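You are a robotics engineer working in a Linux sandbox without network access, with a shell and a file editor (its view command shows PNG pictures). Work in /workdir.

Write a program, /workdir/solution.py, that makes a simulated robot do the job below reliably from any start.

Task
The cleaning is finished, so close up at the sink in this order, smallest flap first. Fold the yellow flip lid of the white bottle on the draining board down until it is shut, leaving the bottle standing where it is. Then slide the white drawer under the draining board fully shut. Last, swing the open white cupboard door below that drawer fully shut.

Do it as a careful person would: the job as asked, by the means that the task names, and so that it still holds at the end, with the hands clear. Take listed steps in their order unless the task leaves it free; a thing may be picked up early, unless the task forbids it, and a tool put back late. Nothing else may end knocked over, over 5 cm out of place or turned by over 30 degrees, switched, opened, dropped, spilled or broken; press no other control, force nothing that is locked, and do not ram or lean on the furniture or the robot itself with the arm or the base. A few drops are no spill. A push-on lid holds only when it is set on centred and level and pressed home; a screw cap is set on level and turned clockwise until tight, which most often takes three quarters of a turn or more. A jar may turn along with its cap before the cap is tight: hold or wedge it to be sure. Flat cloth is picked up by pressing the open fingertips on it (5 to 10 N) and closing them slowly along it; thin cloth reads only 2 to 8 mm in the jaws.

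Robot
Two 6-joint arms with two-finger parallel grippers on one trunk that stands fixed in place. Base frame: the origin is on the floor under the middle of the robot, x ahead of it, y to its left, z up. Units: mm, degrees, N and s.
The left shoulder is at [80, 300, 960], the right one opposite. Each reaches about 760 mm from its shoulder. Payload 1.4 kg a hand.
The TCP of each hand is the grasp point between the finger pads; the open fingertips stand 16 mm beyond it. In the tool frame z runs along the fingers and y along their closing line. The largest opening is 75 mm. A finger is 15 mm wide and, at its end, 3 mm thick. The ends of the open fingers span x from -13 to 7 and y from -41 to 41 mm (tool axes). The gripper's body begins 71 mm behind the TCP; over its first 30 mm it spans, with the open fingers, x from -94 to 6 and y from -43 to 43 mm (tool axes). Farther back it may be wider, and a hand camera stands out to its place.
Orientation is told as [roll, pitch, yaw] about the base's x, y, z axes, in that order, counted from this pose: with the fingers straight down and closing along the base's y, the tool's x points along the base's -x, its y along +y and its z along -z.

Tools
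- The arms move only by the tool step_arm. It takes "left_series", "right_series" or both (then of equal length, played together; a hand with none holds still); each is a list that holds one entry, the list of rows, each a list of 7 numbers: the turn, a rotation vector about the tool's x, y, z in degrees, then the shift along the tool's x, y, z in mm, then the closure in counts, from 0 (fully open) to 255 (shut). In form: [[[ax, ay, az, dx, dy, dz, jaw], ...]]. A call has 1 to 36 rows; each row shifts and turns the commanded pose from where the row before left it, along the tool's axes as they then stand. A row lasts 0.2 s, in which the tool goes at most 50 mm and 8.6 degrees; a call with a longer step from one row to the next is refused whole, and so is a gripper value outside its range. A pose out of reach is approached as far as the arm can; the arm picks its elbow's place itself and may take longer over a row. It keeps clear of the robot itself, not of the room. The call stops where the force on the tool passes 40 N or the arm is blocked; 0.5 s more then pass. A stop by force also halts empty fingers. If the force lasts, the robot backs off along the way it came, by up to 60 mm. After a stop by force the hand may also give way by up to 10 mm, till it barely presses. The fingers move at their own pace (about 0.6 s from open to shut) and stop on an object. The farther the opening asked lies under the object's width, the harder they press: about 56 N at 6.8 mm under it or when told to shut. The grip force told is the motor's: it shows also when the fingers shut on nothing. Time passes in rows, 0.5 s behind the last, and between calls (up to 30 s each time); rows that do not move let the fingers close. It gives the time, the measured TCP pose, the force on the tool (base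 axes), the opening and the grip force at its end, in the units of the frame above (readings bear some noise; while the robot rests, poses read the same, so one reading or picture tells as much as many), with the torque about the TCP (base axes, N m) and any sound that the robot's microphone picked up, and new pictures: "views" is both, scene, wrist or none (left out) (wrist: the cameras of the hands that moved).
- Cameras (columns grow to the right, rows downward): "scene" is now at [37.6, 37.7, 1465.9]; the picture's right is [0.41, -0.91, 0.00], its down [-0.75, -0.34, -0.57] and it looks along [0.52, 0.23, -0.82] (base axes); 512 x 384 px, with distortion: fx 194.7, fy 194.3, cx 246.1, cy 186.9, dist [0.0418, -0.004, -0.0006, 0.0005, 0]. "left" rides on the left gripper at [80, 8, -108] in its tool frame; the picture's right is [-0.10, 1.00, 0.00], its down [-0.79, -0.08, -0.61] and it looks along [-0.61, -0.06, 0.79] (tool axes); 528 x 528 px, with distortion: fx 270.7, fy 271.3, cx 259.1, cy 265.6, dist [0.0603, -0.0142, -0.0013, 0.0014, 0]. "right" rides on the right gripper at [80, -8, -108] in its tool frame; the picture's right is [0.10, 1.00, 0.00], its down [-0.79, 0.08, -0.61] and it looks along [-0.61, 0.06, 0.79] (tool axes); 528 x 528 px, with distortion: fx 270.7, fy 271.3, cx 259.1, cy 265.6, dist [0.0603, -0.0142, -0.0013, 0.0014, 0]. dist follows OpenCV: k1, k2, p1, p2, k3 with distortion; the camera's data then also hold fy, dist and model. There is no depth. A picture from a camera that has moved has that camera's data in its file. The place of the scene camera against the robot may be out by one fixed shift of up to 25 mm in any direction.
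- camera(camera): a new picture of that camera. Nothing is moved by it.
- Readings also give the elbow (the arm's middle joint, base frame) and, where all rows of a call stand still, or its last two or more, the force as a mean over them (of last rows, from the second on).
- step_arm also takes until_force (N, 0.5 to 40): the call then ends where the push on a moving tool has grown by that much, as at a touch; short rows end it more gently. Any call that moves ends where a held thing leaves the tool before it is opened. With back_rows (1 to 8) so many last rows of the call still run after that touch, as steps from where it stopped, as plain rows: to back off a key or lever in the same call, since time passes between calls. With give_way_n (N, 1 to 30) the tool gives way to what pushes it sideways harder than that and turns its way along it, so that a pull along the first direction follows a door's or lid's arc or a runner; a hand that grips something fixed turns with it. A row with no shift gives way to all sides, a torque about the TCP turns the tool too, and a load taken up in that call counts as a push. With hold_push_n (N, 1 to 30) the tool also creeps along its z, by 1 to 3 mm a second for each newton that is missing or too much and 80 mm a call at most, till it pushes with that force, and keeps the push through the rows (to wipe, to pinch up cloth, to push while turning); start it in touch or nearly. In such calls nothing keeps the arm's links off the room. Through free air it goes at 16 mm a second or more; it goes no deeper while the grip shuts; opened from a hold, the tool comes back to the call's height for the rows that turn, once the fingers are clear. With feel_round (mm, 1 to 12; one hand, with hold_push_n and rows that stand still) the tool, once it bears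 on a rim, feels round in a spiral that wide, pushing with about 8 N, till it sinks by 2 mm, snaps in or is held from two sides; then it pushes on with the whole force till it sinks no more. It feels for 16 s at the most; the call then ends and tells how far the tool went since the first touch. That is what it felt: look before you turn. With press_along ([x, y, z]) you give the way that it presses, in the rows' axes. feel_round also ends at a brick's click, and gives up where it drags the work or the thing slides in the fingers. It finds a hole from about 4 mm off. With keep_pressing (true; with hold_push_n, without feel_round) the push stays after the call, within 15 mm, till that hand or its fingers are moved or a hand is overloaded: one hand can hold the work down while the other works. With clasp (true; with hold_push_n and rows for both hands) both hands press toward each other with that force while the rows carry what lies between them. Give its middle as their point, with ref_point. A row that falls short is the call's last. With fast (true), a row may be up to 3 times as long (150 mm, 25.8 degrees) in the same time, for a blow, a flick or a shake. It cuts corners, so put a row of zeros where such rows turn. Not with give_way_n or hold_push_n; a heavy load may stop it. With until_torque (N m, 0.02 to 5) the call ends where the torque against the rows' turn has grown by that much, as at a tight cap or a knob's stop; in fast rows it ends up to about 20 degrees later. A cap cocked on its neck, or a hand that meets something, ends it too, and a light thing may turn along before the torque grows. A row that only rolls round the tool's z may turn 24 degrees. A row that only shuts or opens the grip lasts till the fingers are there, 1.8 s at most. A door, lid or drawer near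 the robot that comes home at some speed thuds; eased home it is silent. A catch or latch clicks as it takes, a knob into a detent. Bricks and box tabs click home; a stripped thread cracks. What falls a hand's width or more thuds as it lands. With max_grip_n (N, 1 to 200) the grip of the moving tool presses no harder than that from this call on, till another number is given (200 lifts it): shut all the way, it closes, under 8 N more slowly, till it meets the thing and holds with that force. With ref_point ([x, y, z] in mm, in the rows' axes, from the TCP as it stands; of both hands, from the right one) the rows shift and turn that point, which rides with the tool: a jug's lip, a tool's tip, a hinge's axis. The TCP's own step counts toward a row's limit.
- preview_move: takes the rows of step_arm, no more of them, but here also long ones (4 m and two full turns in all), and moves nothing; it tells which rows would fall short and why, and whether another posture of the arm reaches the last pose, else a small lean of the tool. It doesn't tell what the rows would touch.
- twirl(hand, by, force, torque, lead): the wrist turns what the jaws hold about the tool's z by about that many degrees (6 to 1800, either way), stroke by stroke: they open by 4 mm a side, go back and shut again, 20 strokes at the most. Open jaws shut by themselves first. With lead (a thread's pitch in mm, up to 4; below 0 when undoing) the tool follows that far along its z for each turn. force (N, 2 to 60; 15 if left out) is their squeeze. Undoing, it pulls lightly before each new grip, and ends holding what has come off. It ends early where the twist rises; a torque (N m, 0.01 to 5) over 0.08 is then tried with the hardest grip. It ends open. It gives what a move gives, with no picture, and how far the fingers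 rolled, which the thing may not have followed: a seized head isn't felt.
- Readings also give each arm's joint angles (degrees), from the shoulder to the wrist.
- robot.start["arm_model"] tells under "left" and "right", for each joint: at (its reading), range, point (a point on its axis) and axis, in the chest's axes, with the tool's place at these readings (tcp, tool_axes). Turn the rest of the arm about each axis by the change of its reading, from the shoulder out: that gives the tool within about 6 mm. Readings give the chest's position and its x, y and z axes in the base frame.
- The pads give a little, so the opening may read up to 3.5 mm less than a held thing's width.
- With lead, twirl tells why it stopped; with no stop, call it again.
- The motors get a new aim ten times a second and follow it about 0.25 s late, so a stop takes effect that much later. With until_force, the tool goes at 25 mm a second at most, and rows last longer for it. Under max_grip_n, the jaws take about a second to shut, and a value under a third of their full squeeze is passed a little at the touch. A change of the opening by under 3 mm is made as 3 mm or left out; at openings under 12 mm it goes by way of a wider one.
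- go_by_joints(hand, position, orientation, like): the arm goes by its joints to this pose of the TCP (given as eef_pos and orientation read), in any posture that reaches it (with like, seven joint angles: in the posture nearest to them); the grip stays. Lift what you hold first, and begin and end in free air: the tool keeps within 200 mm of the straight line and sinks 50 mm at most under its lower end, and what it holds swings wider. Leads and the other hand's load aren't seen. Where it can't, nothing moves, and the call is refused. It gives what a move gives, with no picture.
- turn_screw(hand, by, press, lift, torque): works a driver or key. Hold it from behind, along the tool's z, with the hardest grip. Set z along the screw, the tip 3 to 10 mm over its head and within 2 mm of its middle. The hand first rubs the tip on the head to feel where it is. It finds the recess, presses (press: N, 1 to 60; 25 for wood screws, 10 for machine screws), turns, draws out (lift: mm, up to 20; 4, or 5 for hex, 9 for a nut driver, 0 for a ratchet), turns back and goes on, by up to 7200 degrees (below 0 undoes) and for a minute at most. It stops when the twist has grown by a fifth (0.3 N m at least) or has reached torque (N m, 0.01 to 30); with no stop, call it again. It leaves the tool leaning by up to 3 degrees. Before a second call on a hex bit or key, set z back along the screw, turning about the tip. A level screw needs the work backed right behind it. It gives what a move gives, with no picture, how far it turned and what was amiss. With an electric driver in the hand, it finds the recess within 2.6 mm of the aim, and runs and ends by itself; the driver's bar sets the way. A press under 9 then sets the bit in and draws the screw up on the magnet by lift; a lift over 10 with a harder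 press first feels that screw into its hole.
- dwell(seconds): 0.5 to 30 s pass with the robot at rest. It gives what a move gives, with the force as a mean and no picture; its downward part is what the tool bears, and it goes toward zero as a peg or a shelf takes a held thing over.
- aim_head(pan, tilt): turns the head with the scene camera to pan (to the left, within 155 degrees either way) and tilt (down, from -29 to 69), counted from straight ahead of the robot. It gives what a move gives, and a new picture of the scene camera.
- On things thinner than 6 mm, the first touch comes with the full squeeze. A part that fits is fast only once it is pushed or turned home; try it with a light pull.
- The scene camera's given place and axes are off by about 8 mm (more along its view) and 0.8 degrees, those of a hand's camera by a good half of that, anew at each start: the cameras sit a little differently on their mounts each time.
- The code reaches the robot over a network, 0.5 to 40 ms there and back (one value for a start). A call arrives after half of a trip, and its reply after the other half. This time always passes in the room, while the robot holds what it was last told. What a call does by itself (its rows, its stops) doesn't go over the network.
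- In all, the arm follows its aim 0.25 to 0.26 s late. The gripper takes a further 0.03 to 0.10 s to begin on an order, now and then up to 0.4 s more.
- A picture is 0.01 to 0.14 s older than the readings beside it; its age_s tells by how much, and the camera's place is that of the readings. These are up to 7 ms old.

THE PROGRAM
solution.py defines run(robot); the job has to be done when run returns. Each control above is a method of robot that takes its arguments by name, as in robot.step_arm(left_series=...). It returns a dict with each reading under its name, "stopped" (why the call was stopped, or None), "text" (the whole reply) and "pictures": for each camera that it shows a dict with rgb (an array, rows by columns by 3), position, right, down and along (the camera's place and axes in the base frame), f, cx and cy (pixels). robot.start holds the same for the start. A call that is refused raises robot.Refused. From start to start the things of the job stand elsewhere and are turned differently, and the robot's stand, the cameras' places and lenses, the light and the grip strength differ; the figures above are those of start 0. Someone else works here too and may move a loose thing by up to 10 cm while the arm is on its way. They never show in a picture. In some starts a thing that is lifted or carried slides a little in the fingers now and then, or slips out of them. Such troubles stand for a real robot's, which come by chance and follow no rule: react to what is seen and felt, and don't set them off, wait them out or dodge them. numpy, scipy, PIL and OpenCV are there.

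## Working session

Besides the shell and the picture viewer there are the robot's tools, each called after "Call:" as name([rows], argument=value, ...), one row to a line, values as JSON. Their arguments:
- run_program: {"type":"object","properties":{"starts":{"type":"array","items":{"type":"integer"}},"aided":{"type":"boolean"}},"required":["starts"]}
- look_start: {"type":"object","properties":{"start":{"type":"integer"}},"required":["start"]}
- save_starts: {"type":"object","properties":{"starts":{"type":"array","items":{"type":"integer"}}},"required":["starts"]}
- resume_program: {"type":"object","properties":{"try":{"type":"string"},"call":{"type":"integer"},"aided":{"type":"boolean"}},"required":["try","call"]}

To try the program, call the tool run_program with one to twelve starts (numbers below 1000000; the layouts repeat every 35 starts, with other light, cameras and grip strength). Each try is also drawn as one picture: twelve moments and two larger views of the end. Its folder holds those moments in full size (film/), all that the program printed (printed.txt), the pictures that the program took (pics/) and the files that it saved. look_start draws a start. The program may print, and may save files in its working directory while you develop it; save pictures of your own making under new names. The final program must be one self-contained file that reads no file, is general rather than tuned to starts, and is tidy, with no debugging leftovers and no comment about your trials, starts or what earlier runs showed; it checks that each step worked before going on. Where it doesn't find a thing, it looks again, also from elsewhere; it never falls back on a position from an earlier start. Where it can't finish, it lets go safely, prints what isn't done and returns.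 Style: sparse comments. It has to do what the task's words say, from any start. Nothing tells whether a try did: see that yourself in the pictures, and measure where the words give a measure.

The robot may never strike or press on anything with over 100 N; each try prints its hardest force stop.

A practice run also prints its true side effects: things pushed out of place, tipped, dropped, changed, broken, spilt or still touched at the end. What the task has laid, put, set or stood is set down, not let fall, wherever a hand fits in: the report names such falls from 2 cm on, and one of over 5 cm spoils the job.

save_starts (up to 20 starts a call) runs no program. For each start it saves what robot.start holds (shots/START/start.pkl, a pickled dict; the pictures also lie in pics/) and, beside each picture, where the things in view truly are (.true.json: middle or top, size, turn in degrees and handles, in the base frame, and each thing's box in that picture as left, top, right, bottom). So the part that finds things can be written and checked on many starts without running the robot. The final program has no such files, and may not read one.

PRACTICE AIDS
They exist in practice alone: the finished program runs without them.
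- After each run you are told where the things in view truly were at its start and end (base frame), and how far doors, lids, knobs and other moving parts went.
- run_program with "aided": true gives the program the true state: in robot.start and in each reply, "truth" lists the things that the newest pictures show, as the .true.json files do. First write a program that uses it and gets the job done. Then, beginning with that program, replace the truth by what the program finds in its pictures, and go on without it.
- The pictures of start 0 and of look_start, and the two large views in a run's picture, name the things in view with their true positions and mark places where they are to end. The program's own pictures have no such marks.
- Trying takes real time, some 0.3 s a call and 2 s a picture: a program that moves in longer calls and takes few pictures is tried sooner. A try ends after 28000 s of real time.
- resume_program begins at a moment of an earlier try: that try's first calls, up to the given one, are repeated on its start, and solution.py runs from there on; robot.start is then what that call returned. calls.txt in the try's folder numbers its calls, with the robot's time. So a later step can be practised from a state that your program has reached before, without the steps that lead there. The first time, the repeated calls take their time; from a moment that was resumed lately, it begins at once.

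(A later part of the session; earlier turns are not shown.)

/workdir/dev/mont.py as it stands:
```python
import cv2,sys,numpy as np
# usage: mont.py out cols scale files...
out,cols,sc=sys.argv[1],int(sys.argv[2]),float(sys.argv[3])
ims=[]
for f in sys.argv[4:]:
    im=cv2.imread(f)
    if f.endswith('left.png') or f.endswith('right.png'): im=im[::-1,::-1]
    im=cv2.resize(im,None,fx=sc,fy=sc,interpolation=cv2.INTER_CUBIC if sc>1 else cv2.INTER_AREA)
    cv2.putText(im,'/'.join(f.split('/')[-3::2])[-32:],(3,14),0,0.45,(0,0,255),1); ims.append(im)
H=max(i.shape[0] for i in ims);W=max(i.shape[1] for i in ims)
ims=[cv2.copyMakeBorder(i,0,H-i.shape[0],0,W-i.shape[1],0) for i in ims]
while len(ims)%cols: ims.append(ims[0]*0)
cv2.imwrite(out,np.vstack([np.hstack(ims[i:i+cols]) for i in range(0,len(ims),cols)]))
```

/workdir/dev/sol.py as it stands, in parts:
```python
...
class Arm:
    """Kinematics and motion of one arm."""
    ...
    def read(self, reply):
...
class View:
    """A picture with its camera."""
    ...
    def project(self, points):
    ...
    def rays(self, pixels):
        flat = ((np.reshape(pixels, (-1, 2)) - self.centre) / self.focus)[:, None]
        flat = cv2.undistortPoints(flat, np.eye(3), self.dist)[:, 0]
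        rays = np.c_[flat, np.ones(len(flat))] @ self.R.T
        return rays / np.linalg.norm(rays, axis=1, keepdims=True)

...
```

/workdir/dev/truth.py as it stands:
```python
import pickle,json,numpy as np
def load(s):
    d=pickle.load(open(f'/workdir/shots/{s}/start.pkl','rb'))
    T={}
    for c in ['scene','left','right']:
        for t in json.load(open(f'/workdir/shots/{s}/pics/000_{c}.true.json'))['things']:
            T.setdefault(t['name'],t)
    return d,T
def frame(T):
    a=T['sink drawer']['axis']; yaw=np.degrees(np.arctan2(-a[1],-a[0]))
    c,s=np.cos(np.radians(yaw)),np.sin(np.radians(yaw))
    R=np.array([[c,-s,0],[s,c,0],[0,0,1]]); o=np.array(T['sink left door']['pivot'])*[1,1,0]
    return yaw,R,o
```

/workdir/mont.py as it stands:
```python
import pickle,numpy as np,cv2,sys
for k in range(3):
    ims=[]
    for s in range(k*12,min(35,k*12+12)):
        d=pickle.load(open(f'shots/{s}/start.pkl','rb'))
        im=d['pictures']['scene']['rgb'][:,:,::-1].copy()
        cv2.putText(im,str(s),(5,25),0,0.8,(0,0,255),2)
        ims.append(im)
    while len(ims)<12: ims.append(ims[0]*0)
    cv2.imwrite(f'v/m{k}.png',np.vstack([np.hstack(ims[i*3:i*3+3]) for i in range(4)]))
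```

```bash
cd /workdir; cat dev/tcap.py dev/rect.py dev/show.sh; cat runs/009_start8/printed.txt | cut -c1-250; ls runs/009_start8/pics | grep png | tr '\n' ' '; python dev/mont.py v/a.png 2 1.6 runs/009_start24/pics/004_scene.png runs/009_start8/pics/004_scene.png runs/009_start12/pics/004_scene.png runs/007_start26/pics/009_scene.png
```

```text
import sol
from sol import *; import truth,glob,time
from vis import load_pic
np.set_printoptions(precision=1,suppress=True,linewidth=200)
G=from_rotvec(np.array(list(itertools.product(np.arange(-7.5,8,1.5),repeat=3))))
items=[(24,f'../runs/009_start24/pics/{n:03d}_right.png',100) for n in (7,11,15,18)]+[(8,f'../runs/009_start8/pics/{n:03d}_left.png',a) for n,a in((7,100),(12,100),(17,100),(20,15),(27,5.2))]+[(12,f'../runs/009_start12/pics/{n:03d}_left.png',a) for n,a in((7,100),(11,100),(16,100),(20,4.9),(29,0))]+[(26,f'../runs/004_start26/pics/{n:03d}_left.png',a) for n,a in((2,100),(5,100),(6,100),(8,100),(12,32.6),(22,5))]
D=[]
for s,f,ang in items:
    d,T=truth.load(s); yaw,S,o=truth.frame(T)
    top=np.array(T['cream cleaner flip lid']['pivot'])+S@[0,20,-2]
    v=View(load_pic(f)); M=v.room_axes(G@S); e=rvec=rotvec(S@M.T)
    R0=v.R.copy(); v.R=S@M.T@v.R
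    cs=v.yellow_outlines()
    c0=v.project(top); cs=[c for c in cs if np.linalg.norm(c.mean(0)-c0)<130]
    px=np.concatenate(cs)[::4]
    D.append((s,f,v,px,top,yaw+90,ang,e,S))
def fit(item):
    s,f,v,px,top,hd,ang,e,S=item
    d0=v.rays(px.mean(0))[0]; x0=top+[3,3,0]@S.T*(1+2*(s==24))
    return least_squares(lambda x:Cap(x[:3],hd,ang).outline_distance(v,px),x0,loss='soft_l1',f_scale=0.7).x
tops=[fit(i) for i in D]
def res(x):
    sol.CAP_HEIGHT,sol.LID_RADIUS,sol.LID_HEIGHT,sol.LID_GAP,sol.HINGE[0],sol.HINGE[2]=x[:6]; sol.TAB=x[-4:]
    return np.concatenate([Cap(x[6+3*i:9+3*i],it[5],it[6]).outline_distance(it[2],it[3]) for i,it in enumerate(D)])
r=least_squares(res,np.r_[15,20,9,0.5,-20,2,np.ravel(tops),23,4,1,3],loss='cauchy',f_scale=0.7,max_nfev=25); res(r.x); print(np.round(r.x[:6],2).tolist(),r.x[-4:])
tiles=[]
for i,it in enumerate(D):
    s,f,v,px,top,hd,ang,e,S=it; t=r.x[6+3*i:9+3*i]
    r2=least_squares(lambda x:Cap(x[:3],x[3],x[4]).outline_distance(v,px),[*t,hd,ang],loss='cauchy',f_scale=0.7)
    print(f[-25:],'roterr',e@S,'cap err',(t-top)@S,'free',r2.x[:3]-t,r2.x[3:]-[hd,ang],'res %.2f'%np.median(np.abs(r2.fun)))
    c=v.project(t+[0,0,12]).astype(int); g=np.stack(np.meshgrid(np.arange(-70,70,.5),np.arange(-80,60,.5)),-1)+c
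    im=cv2.remap(v.rgb,g[...,0].astype('f4'),g[...,1].astype('f4'),cv2.INTER_CUBIC)[:,:,::-1].copy()
    dd=Cap(t,hd,ang).outline_distance(v,g.reshape(-1,2)).reshape(g.shape[:2]); im[np.abs(dd)<0.25]=(255,0,0); pp=((px-c+[70,80])*2).round().astype(int); pp=pp[((pp>=0)&(pp<280)).all(1)]; im[pp[:,1],pp[:,0]]=(0,0,255); tiles.append(im[::-1,::-1])
cv2.imwrite('../v/a.png',np.vstack([np.hstack(tiles[i:i+5]) for i in range(0,20,5)]))
from vis import *; import truth
np.set_printoptions(precision=2,suppress=True)
fr=[];top=[];errs=[];caps=[]
for s in range(35):
    d,T=truth.load(s); yaw,S,o=truth.frame(T)
    v=View(d['pictures']['scene']); n,L,seg=v.lines(); M=room_axes(n,L)
    y=np.degrees(np.arctan2(M[1,0],M[0,0])); k=round((yaw-y)/90); M=M@rot([0,0,1],90*k)
    e=rvec(S@M.T); errs.append(e); v.R=S@M.T@v.R
    if s<6: print(s,e)
    V,Z=np.meshgrid(np.arange(300,-1300,-1.),np.arange(950,0,-1.))
    px=v.project(np.stack([V*0,V,Z],-1)@S.T+o).astype('f4'); fr.append(cv2.remap(v.rgb,px[...,0],px[...,1],cv2.INTER_LINEAR))
    V,U=np.meshgrid(np.arange(300,-1300,-1.),np.arange(600,-100,-1.))
    px=v.project(np.stack([U,V,V*0+859],-1)@S.T+o).astype('f4'); top.append(cv2.remap(v.rgb,px[...,0],px[...,1],cv2.INTER_LINEAR))
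print(np.mean(errs,0),np.std(errs,0),np.abs(errs).max(0))
im=np.vstack([np.percentile(top,65,axis=0),np.percentile(fr,65,axis=0)]).astype('u1')[:,:,::-1].copy()
for v in range(200,-1300,-100): cv2.putText(im,str(v),(300-v,12),0,0.4,(0,0,255)); cv2.line(im,(300-v,0),(300-v,25),(0,0,255))
for u in range(500,-100,-100): cv2.putText(im,str(u),(0,600-u),0,0.4,(0,0,255)); cv2.line(im,(0,600-u),(30,600-u),(0,0,255))
for z in range(900,0,-100): cv2.putText(im,str(z),(0,1650-z),0,0.4,(0,0,255)); cv2.line(im,(0,1650-z),(30,1650-z),(0,0,255))
cv2.imwrite('/workdir/v/a.png',im)
v=View(load_pic('/workdir/runs/007_start26/pics/009_scene.png'))
for z in [880,893,905]: print(v.on_plane([[41,330],[475,366]],[0,0,1],z))
#!/bin/bash
ls -d /workdir/runs/* | tail -${1:-1}
True
True
left [-80.  10.] cap [ 461.9  532.1 1064. ]
True
start [1.5 0.2 2.6] [([481.0, 513.0, 1085.0], 100.0), ([462.0, 532.0, 962.0], 0)]
fold [ 2.4 -1.4 -2.5] [([463.0, 532.0, 1075.0], 15.1), ([462.0, 532.0, 962.0], 0)]
hover [-0.6  1.   0.8] [([463.0, 532.0, 1075.0], 15.0), ([462.0, 532.0, 962.0], 0)]
touch [-1.   1.  -0.3] [([462.0, 532.0, 1071.0], 5.2), ([462.0, 532.0, 962.0], 0)]
F 4 [-0.6  0.5 -0.5] [([462.0, 532.0, 1071.0], 5.3), ([462.0, 532.0, 962.0], 0)] {} None
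F 6 [-0.2  0.2 -0.8] [([462.0, 532.0, 1071.0], 5.2), ([462.0, 532.0, 962.0], 0)] {} None
F 8 [-0.1  0.2 -0.5] [([462.0, 532.0, 1071.0], 5.2), ([462.0, 532.0, 962.0], 0)] {} None
F 10 [-0.4  0.2 -0.5] [([462.0, 532.0, 1071.0], 5.2), ([462.0, 532.0, 962.0], 0)] {} None
F 12 [-0.9  1.2 -0.4] [([462.0, 532.0, 1071.0], 5.2), ([462.0, 532.0, 962.0], 0)] {} None
F 15 [-0.6  2.1 -0.4] [([462.0, 532.0, 1071.0], 5.2), ([462.0, 532.0, 962.0], 0)] {} None
F 18 [-0.6  1.7 -0.4] [([462.0, 532.0, 1071.0], 5.2), ([462.0, 532.0, 962.0], 0)] {} None
F 22 [-0.5  2.3 -0.6] [([462.0, 532.0, 1071.0], 5.2), ([462.0, 532.0, 962.0], 0)] {} None
drawer left [-335.  760.  -15.   20.   80.] True []
   60 10 True [ -70.7 -337.6  764.7] [-1.6 -0.6  1.2] [60.0, 20.0] {} None
   42 0 True [ -47.1 -338.   764.2] [-3.   1.7  3.7] [46.3, 20.0] {} None
   24 0 True [ -30.1 -337.9  763.4] [-5.4  1.7  4.2] [29.3, 20.0] {} None
   12 0 True [ -13.5 -335.8  763.5] [-1.6  1.3  3.1] [0.2, 20.0] {'heard': 'thud'} None
   6 0 True [  -7.5 -334.5  762.7] [-1.6  1.1  1.1] [0.2, 20.0] {} None
   0 0 True [  -1.3 -335.1  763.4] [-1.5  0.9  1.2] [0.2, 20.0] {} None
   0 -8 True [  -0.3 -334.9  763. ] [-5.9  1.3  3.4] [-0.0, 20.0] {} None
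   0 -16 True [   0.3 -334.9  762.4] [-12.7   3.9   5.6] [-0.0, 20.0] {} None
door left [-290.  630.   15.   20.   40.] True []
   20 10 True [-111.8 -265.1  624.5] [-2.3 -1.6 -4.9] [0.0, 20.0] {} None
   14 0 True [ -73.2 -277.6  626.9] [1.2 2.1 1.2] [0.0, 14.4] {} None
   8 0 True [ -42.6 -288.4  630.5] [-2.   2.5  3.2] [0.0, 8.1] {} None
   4 0 True [ -21.5 -292.   632.2] [-2.1  1.7  1.7] [0.0, 1.4] {} None
   2 0 True [ -11.5 -293.   631.9] [-0.7  1.  -0.1] [0.0, 0.0] {'heard': 'click'} None
   0 0 True [  -1.7 -292.7  633.1] [-1.8 -0.2  1.4] [0.0, 0.0] {} None
   0 -8 True [  -0.4 -291.9  632.8] [-8.  -0.4  3.2] [0.0, -0.0] {} None
   0 -16 True [  -0.1 -291.7  632.8] [-10.4   0.4   6.8] [0.0, -0.0] {} None
stow True
000_left.png 000_right.png 000_scene.png 004_scene.png 007_left.png 012_left.png 017_left.png 018_left.png 020_left.png 021_left.png 022_left.png 023_left.png 024_left.png 026_left.png 027_left.png 029_left.png 030_left.png 032_left.png 033_left.png 035_left.png 040_left.png 041_left.png 042_left.png 043_left.png 045_left.png 046_left.png 047_left.png 048_left.png 049_left.png 050_left.png 054_left.png 055_left.png 057_left.png 058_left.png 059_left.png 061_left.png 062_left.png 063_left.png 064_left.png 065_left.png 069_scene.png 
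```

View /workdir/v/a.png

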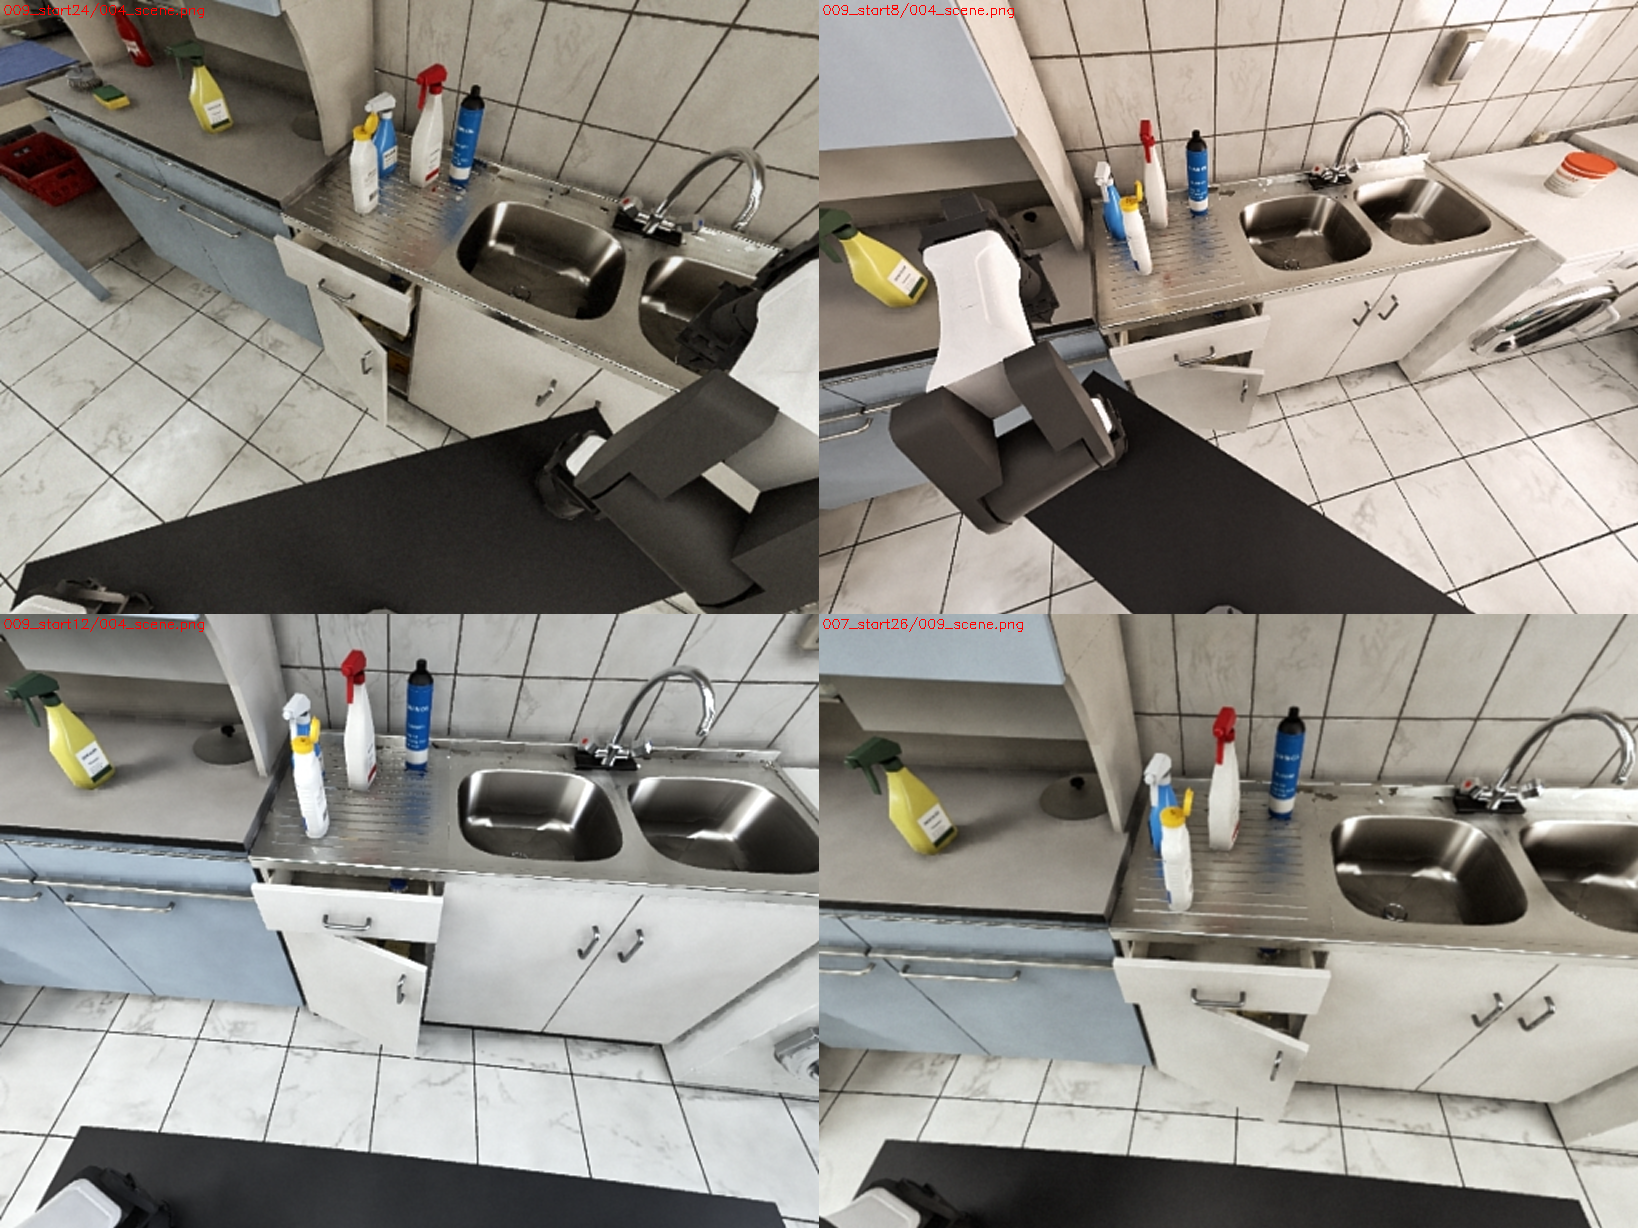

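```bash
cd /workdir; cat runs/010_start8/solution.py; cat runs/010_start8/printed.txt | cut -c1-300; ls runs/010_start8 runs/010_start8/pics; tail -5 runs/010_start8/calls.txt | cut -c1-200; diff solution.py runs/010_start8/solution.py && echo same
```

```text
import sys
sys.path.insert(0,'/workdir/dev')
from sol import *
from lib import things,lid,furn,extra
import truth
np.set_printoptions(precision=1,suppress=True,linewidth=200)
def run(robot):
    d,T=truth.load(8)
    robot.start['arm_model']=d['arm_model']
    arm=Arm(robot,'left'); print(arm.p,arm.q)
    start=arm.aim; q0=arm.q.copy()
    for F in (2,4,6,7):
        ok=arm.move(arm.poses([q0+arm.give(q0,-F*Z)]),step=10,rest=2,views='wrist'); print(F,ok,arm.p,arm.q-q0,arm.force,lid(arm.reply))
    arm.move([start])
    for U in (10,15,20):
        ramp=arm.poses(q0+np.linspace(0,1,9)[1:,None]*arm.give(q0,-28*Z))
        rows=arm.rows(ramp,12,3)
        ok=arm.move(ramp,step=12,swing=3,until_force=U,views='wrist'); print(U,len(rows),arm.reply['stopped'],arm.p,arm.force,lid(arm.reply),arm.heard)
        arm.move([start])
[ 454.3  532.9 1082.6] [-19.1  -3.8 120.7 -15.8 125.3   7.4]
2 True [ 453.7  533.6 1081.4] [-0.1  0.   0.   0.2 -0.2  0.1] [ 0.2 -0.4  2.8] [([462.0, 532.0, 1071.0], 5.0), ([462.0, 532.0, 962.0], 0)]
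4 True [ 454.   533.8 1080.6] [-0.2  0.   0.1  0.1 -0.5  0. ] [ 2.5 -0.7  5.6] [([462.0, 532.0, 1071.0], 4.8), ([462.0, 532.0, 962.0], 0)]
6 True [ 453.5  533.9 1079.7] [-0.3  0.   0.2  0.2 -0.6 -0.2] [ 1.2 -1.   5.7] [([462.0, 532.0, 1071.0], 4.7), ([462.0, 532.0, 962.0], 0)]
7 True [ 453.6  533.9 1079.3] [-0.3  0.   0.2  0.2 -0.7 -0.2] [2.1 1.  8.2] [([462.0, 532.0, 1071.0], 4.6), ([462.0, 532.0, 962.0], 0)]
10 21 stopped in row 7 (left hand): the force on the tool changed by as much as was asked; the commanded pose now lies on the row's line, as far along as the tool got [ 455.8  533.1 1084.2] [-1.1  0.6 -2.6] [([462.0, 532.0, 1071.0], 5.3), ([462.0, 532.0, 962.0], 0)] 
15 21 stopped in row 13 (left hand): the force on the tool changed by as much as was asked; the commanded pose now lies on the row's line, as far along as the tool got [ 455.6  534.2 1081.7] [-0.4 -0.5  1. ] [([462.0, 532.0, 1071.0], 5.1), ([462.0, 532.0, 962.0], 0)] 
20 21 stopped in row 17 (left hand): the force on the tool changed by as much as was asked; the commanded pose now lies on the row's line, as far along as the tool got [ 458.8  532.8 1081.3] [-0.2  0.6 -0.4] [([462.0, 532.0, 1071.0], 5.0), ([462.0, 532.0, 962.0], 0)] 
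runs/010_start8:
calls.txt
film
film.png
pics
printed.txt
solution.py

runs/010_start8/pics:
025_left.json
025_left.png
026_left.json
026_left.png
027_left.json
027_left.png
028_left.json
028_left.png
030_left.json
030_left.png
032_left.json
032_left.png
035_left.json
035_left.png
038_left.json
038_left.png
27 36.2 s step_arm
28 43.0 s step_arm
29 43.7 s step_arm
30 52.1 s step_arm
31 52.8 s step_arm
same
```

```bash
cd /workdir; python dev/mont.py v/a.png 4 0.8 runs/009_start8/pics/{007,012,017,018,020,021,022,027}_left.png runs/009_start24/pics/{007,011,015,018}_right.png
```

```text
(no output)
```

View /workdir/v/a.png

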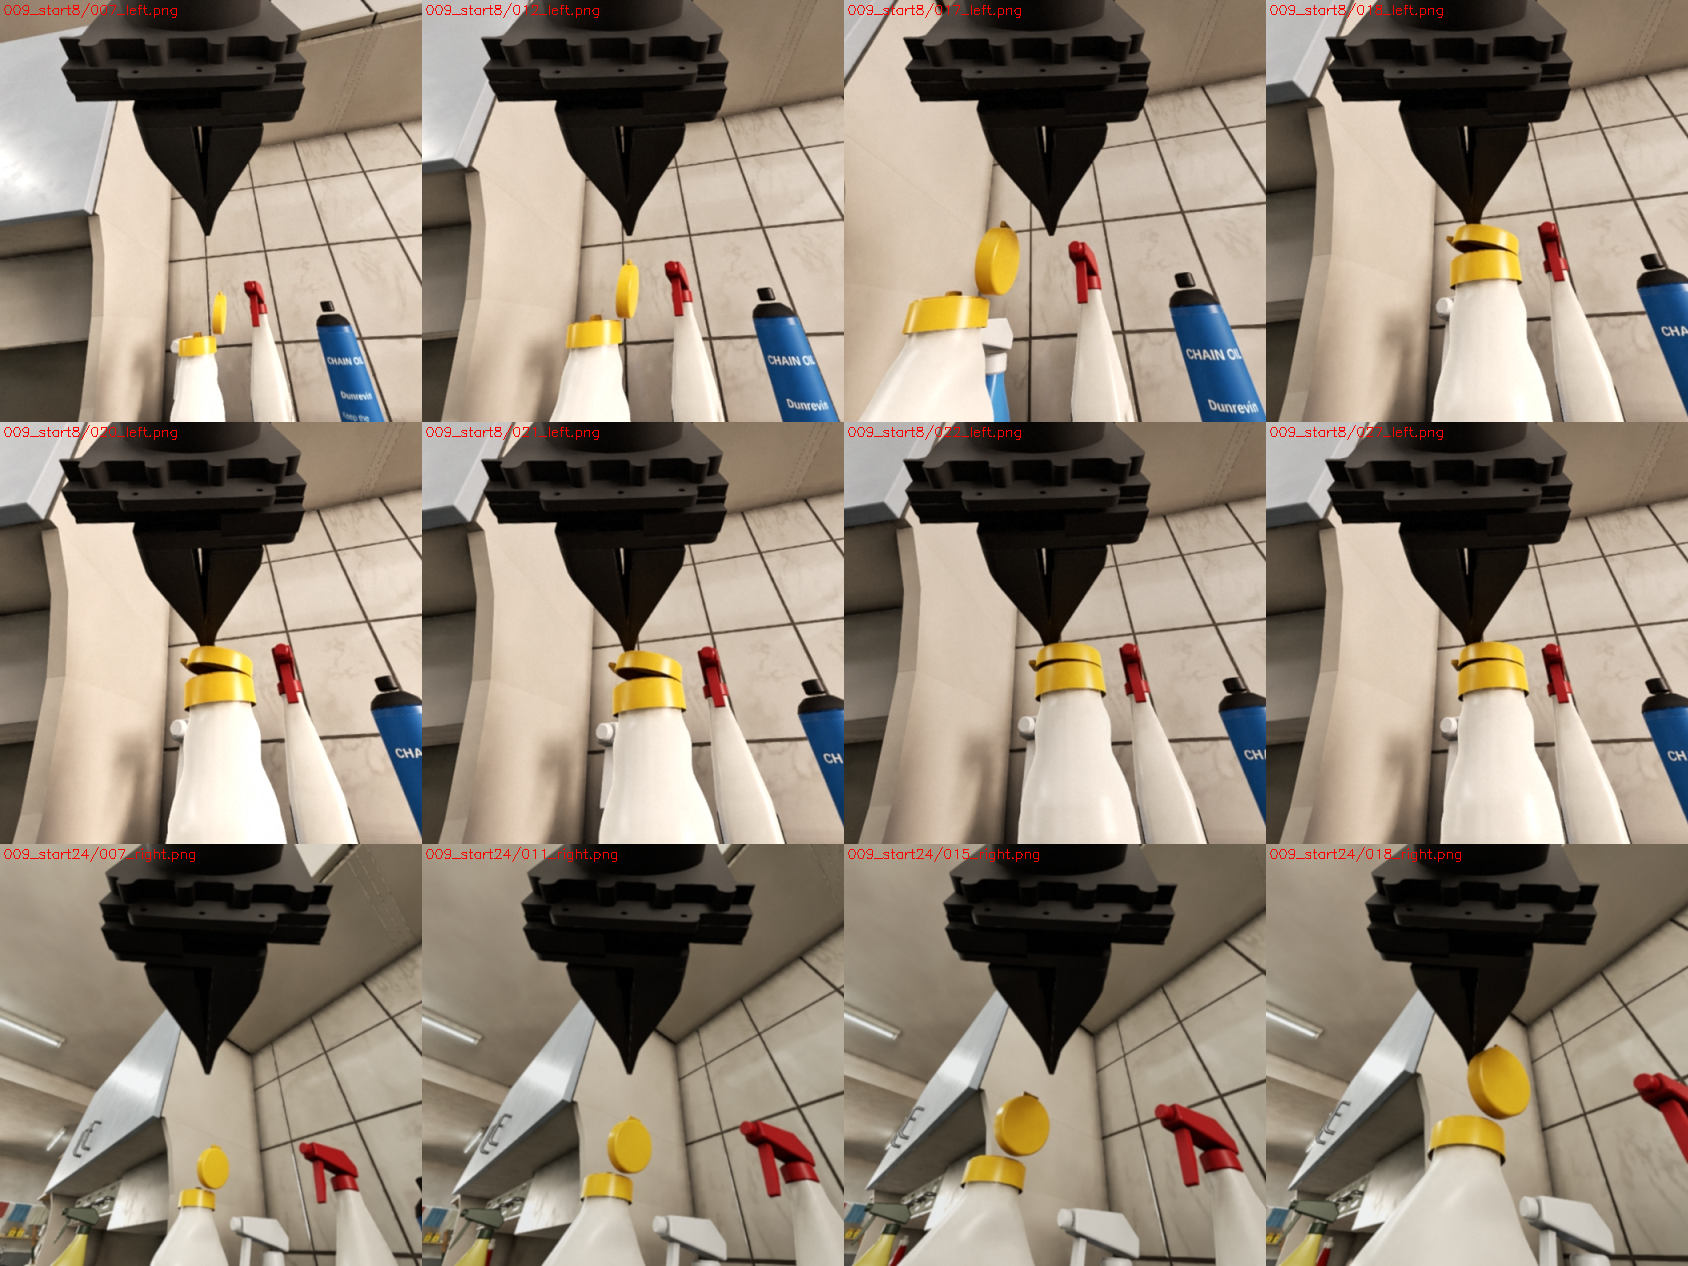

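```bash
cd /workdir; python dev/mont.py v/a.png 4 0.8 shots/{0,8,12,24}/pics/000_left.png shots/{0,8,12,24}/pics/000_right.png; cat shots/0/pics/000_left.json; cat > dev/ttip.py <<'E'
from sol import *; import truth
from vis import load_pic
tiles=[]
for s,h in [(0,'left'),(8,'right'),(12,'left'),(24,'right')]:
    d,T=truth.load(s)
    class Rb: start=d
    a=Arm(Rb,h); v=View(d['pictures'][h])
    print((v.position-a.p)@a.R)
    for y in (-37.5,37.5):
        c=v.project(a.p+a.R@[7,y,16]); g=np.stack(np.meshgrid(np.arange(-30,30,.2),np.arange(-20,40,.2)),-1)+c
        im=cv2.remap(v.rgb,g[...,0].astype('f4'),g[...,1].astype('f4'),cv2.INTER_CUBIC)[:,:,::-1].copy(); im=(255*(im/255)**0.6).astype('u1')
        cv2.circle(im,(150,100),3,(0,0,255),-1); tiles.append(im[::-1,::-1])
cv2.imwrite('../v/b.png',np.vstack([np.hstack(tiles[:4]),np.hstack(tiles[4:])]))
E
cd dev; python ttip.py
```

```text
{"position": [226.2, 308.6, 992.9], "right": [0.1074, 0.9942, -0.0069], "down": [0.785, -0.0806, 0.6142], "along": [0.6101, -0.0712, -0.7891], "f": 270.7, "cx": 259.1, "cy": 265.6, "fy": 271.3, "dist": [0.0603, -0.0142, -0.0013, 0.0014, 0], "model": "radial", "age_s": 0.032}[  79.41854876    9.01382338 -107.90433309]
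[  81.24427914   -6.75388033 -107.12447063]
[  81.20635597    7.16840998 -108.20980385]
[  81.03910077   -9.21662828 -107.00844784]
```

View /workdir/v/a.png

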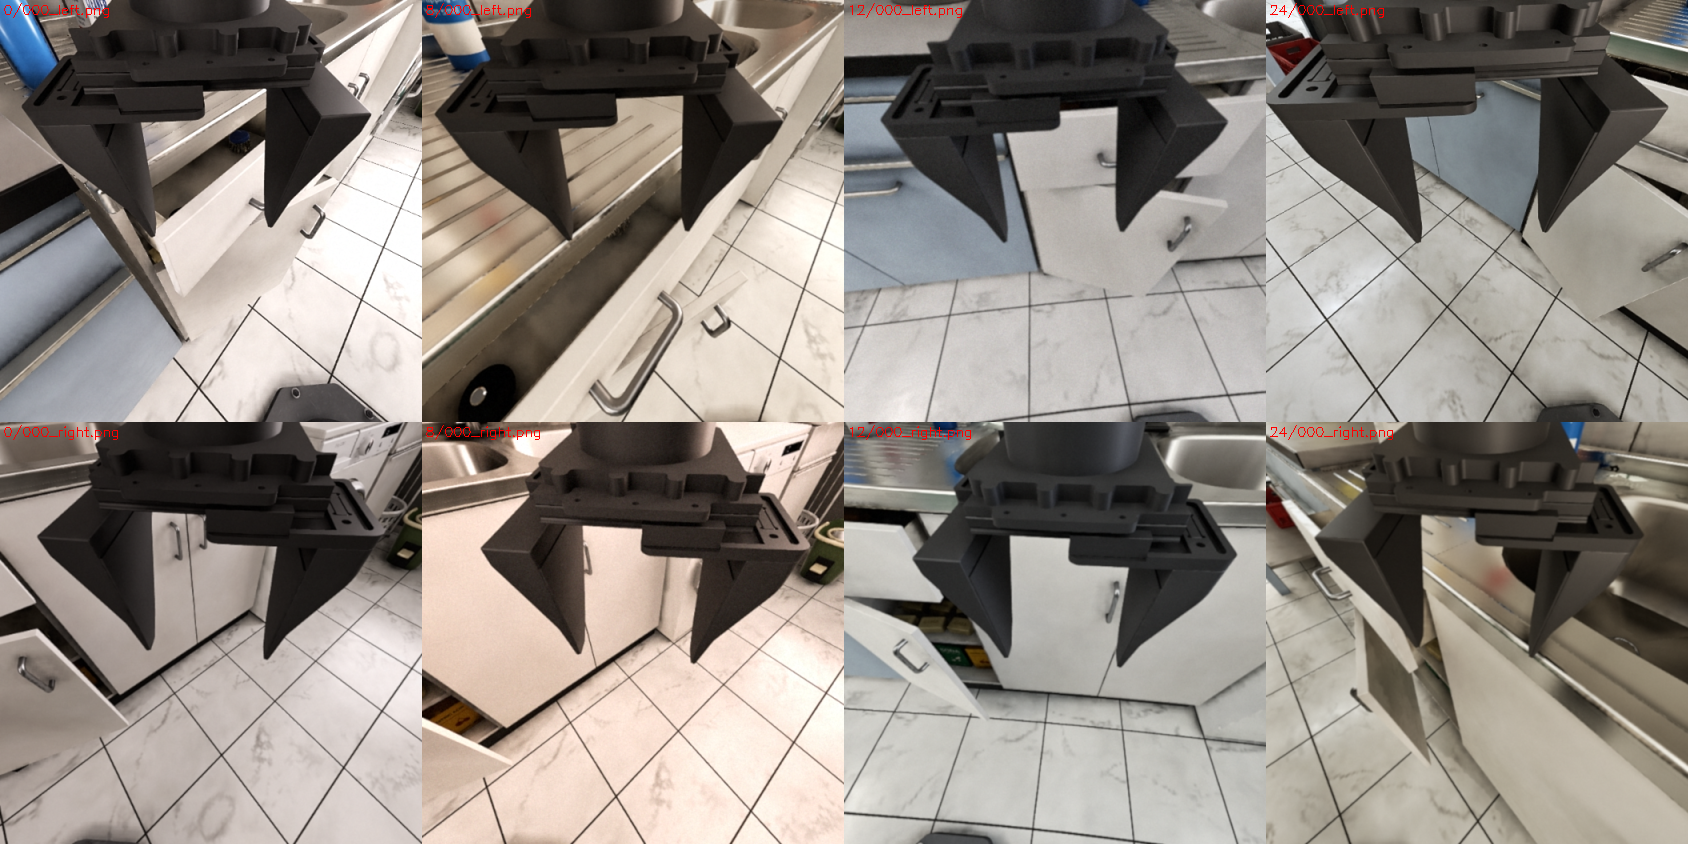

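View /workdir/v/b.png

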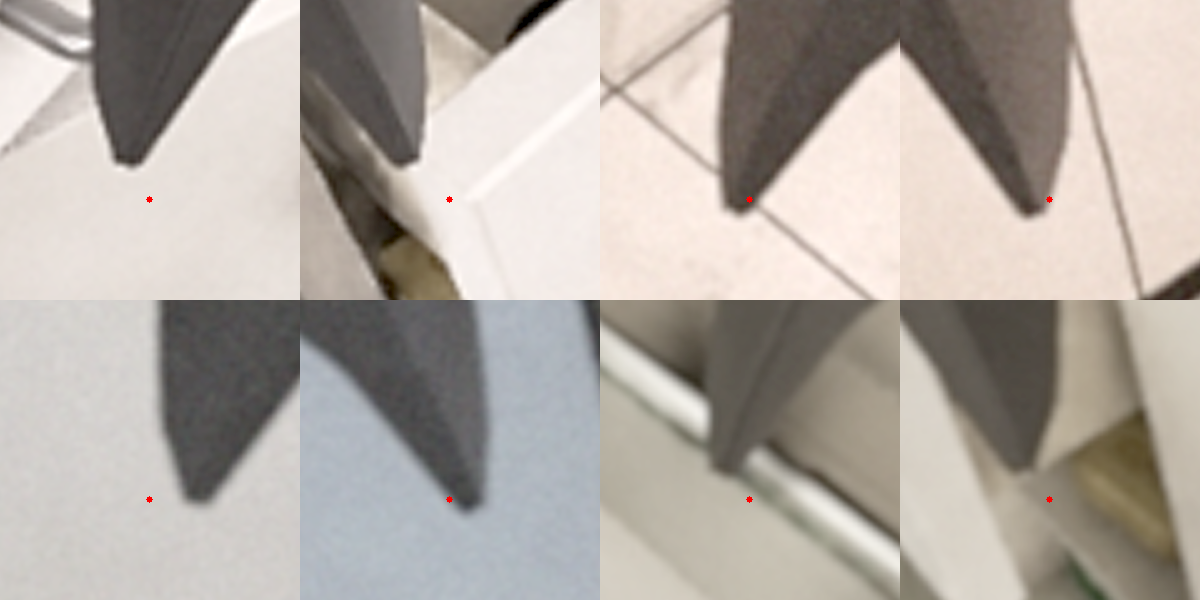

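```bash
cd /workdir/dev; cat > ttip.py <<'E'
from sol import *; import truth
from vis import load_pic
np.set_printoptions(precision=1,suppress=True,linewidth=200)
def fingertip(view,root,tip):
    a,b=view.project(np.array([root,tip]))
    up=(b-a)/np.linalg.norm(b-a); axes=np.array([[-up[1],up[0]],up])
    grid=np.stack(np.meshgrid(*[np.arange(-120,121)/3]*2),-1)
    px=(b+grid@axes).astype('f4')
    patch=cv2.remap(view.gray,px[...,0],px[...,1],cv2.INTER_CUBIC).astype('f4')
    patch=np.log(np.clip(patch,30,130))
    x,y=np.moveaxis(grid[90:151,90:151],-1,0)
    inside=np.minimum(-y,1.5-0.5*y-np.abs(x))
    k=(np.clip(-inside,-1,1)*np.exp(-(inside/3)**2-(x*x+y*y)/100)).astype('f4'); k[k>0]/=k[k>0].sum(); k[k<0]/=-k[k<0].sum()
    sc=cv2.matchTemplate(patch,k,cv2.TM_CCOEFF_NORMED); _,best,_,(i,j)=cv2.minMaxLoc(sc)
    return px[j+30,i+30],best,patch,(i+30,j+30)
tiles=[];out=[]
for s in range(35):
  for h in ('left','right'):
    d,T=truth.load(s)
    class Rb: start=d
    a=Arm(Rb,h); v=View(d['pictures'][h]); r=[];sc=[]
    for y in (-1,1):
        px,b,patch,ij=fingertip(v,a.p+a.R@[7,y*42,0],a.p+a.R@[7,y*39,16]); r.append(v.rays(px)[0]@a.R); sc.append(b)
        im=cv2.cvtColor(((patch-3.3)*150).astype('u1'),cv2.COLOR_GRAY2BGR); cv2.circle(im,ij,4,(0,0,255),-1); cv2.putText(im,'%.2f'%b,(5,235),0,1.2,(255,0,0),2); tiles.append(cv2.resize(im,(100,100),interpolation=cv2.INTER_AREA))
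    c=(v.position-a.p)@a.R
    # depth from separation 78
    t=78/(r[1][1]/r[1][2]-r[0][1]/r[0][2]); P=[c+t*x/x[2] for x in r]
    out.append([h=='left',min(sc),*np.mean(P,0),*(P[1]-P[0])])
out=np.array(out); g=out[:,1]>0.6
for h in (1,0): m=g&(out[:,0]==h); print(m.sum(),np.median(out[m],0),out[m].std(0),np.abs(out[m]-np.median(out[m],0)).max(0))
cv2.imwrite('../v/b.png',np.vstack([np.hstack(tiles[i:i+14]) for i in range(0,140,14)]))
E
python ttip.py
```

```text
numpy/_core/fromnumeric.py:3860: RuntimeWarning: Mean of empty slice.
  return _methods._mean(a, axis=axis, dtype=dtype,
numpy/_core/_methods.py:136: RuntimeWarning: invalid value encountered in divide
  ret = um.true_divide(
numpy/_core/_methods.py:222: RuntimeWarning: Degrees of freedom <= 0 for slice
  ret = _var(a, axis=axis, dtype=dtype, out=out, ddof=ddof,
numpy/_core/_methods.py:180: RuntimeWarning: invalid value encountered in divide
  arrmean = um.true_divide(arrmean, div, out=arrmean,
numpy/_core/_methods.py:211: RuntimeWarning: invalid value encountered in divide
  ret = um.true_divide(
Traceback (most recent call last):
  File "/workdir/dev/ttip.py", line 30, in <module>
    for h in (1,0): m=g&(out[:,0]==h); print(m.sum(),np.median(out[m],0),out[m].std(0),np.abs(out[m]-np.median(out[m],0)).max(0))
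                                                                                       ~~~~~~~~~~~~~~~~~~~~~~~~~~~~~~~~~~~~~~^^^
ValueError: zero-size array to reduction operation maximum which has no identity
```

View /workdir/v/b.png

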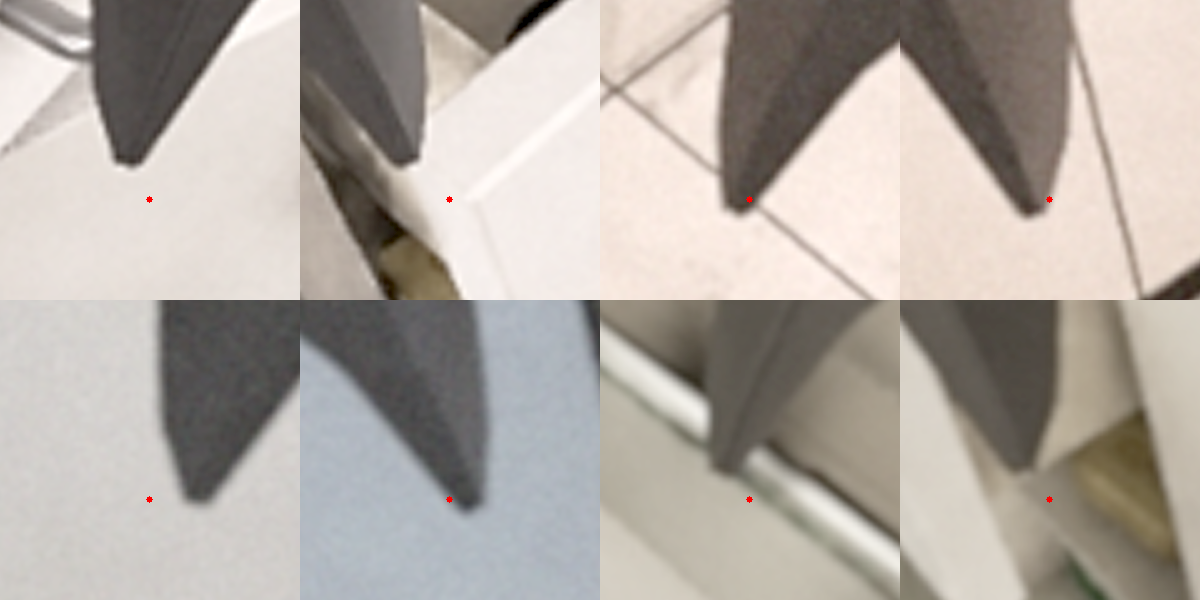

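```bash
cd /workdir/dev; python - <<'E'
s=open('ttip.py').read()
s=s.replace("""    k=(np.clip(-inside,-1,1)*np.exp(-(inside/3)**2-(x*x+y*y)/100)).astype('f4'); k[k>0]/=k[k>0].sum(); k[k<0]/=-k[k<0].sum()
""","""    k=np.clip(-inside,-0.8,0.8).astype('f4')
""").replace("grid[90:151,90:151]","grid[84:133,96:145]").replace("px[j+30,i+30],best,patch,(i+30,j+30)","px[j+36,i+24],best,patch,(i+24,j+36)").replace("[7,y*42,0]","[7,y*39,0]").replace("1.5-0.5*y","1.8-0.5*y").replace("g=out[:,1]>0.6","g=out[:,1]>0.8")
s=s.replace("out=np.array(out);","cv2.imwrite('../v/b.png',np.vstack([np.hstack(tiles[i:i+14]) for i in range(0,140,14)]))\nout=np.array(out);")
open('ttip.py','w').write(s)
E
python ttip.py 2>&1 | tail -5
```

```text
27 [ 1.   0.9  4.9  0.4 17.2  0.4 78.   0. ] [0.  0.  4.6 2.2 4.5 0.5 0.  0. ] [0.  0.1 8.7 5.8 9.2 1.3 0.  0. ]
23 [ 0.   0.9  4.6  0.7 17.2 -0.1 78.   0. ] [0.  0.  5.2 3.1 5.  0.5 0.  0. ] [ 0.   0.1 17.5  8.1 11.8  1.   0.   0. ]
```

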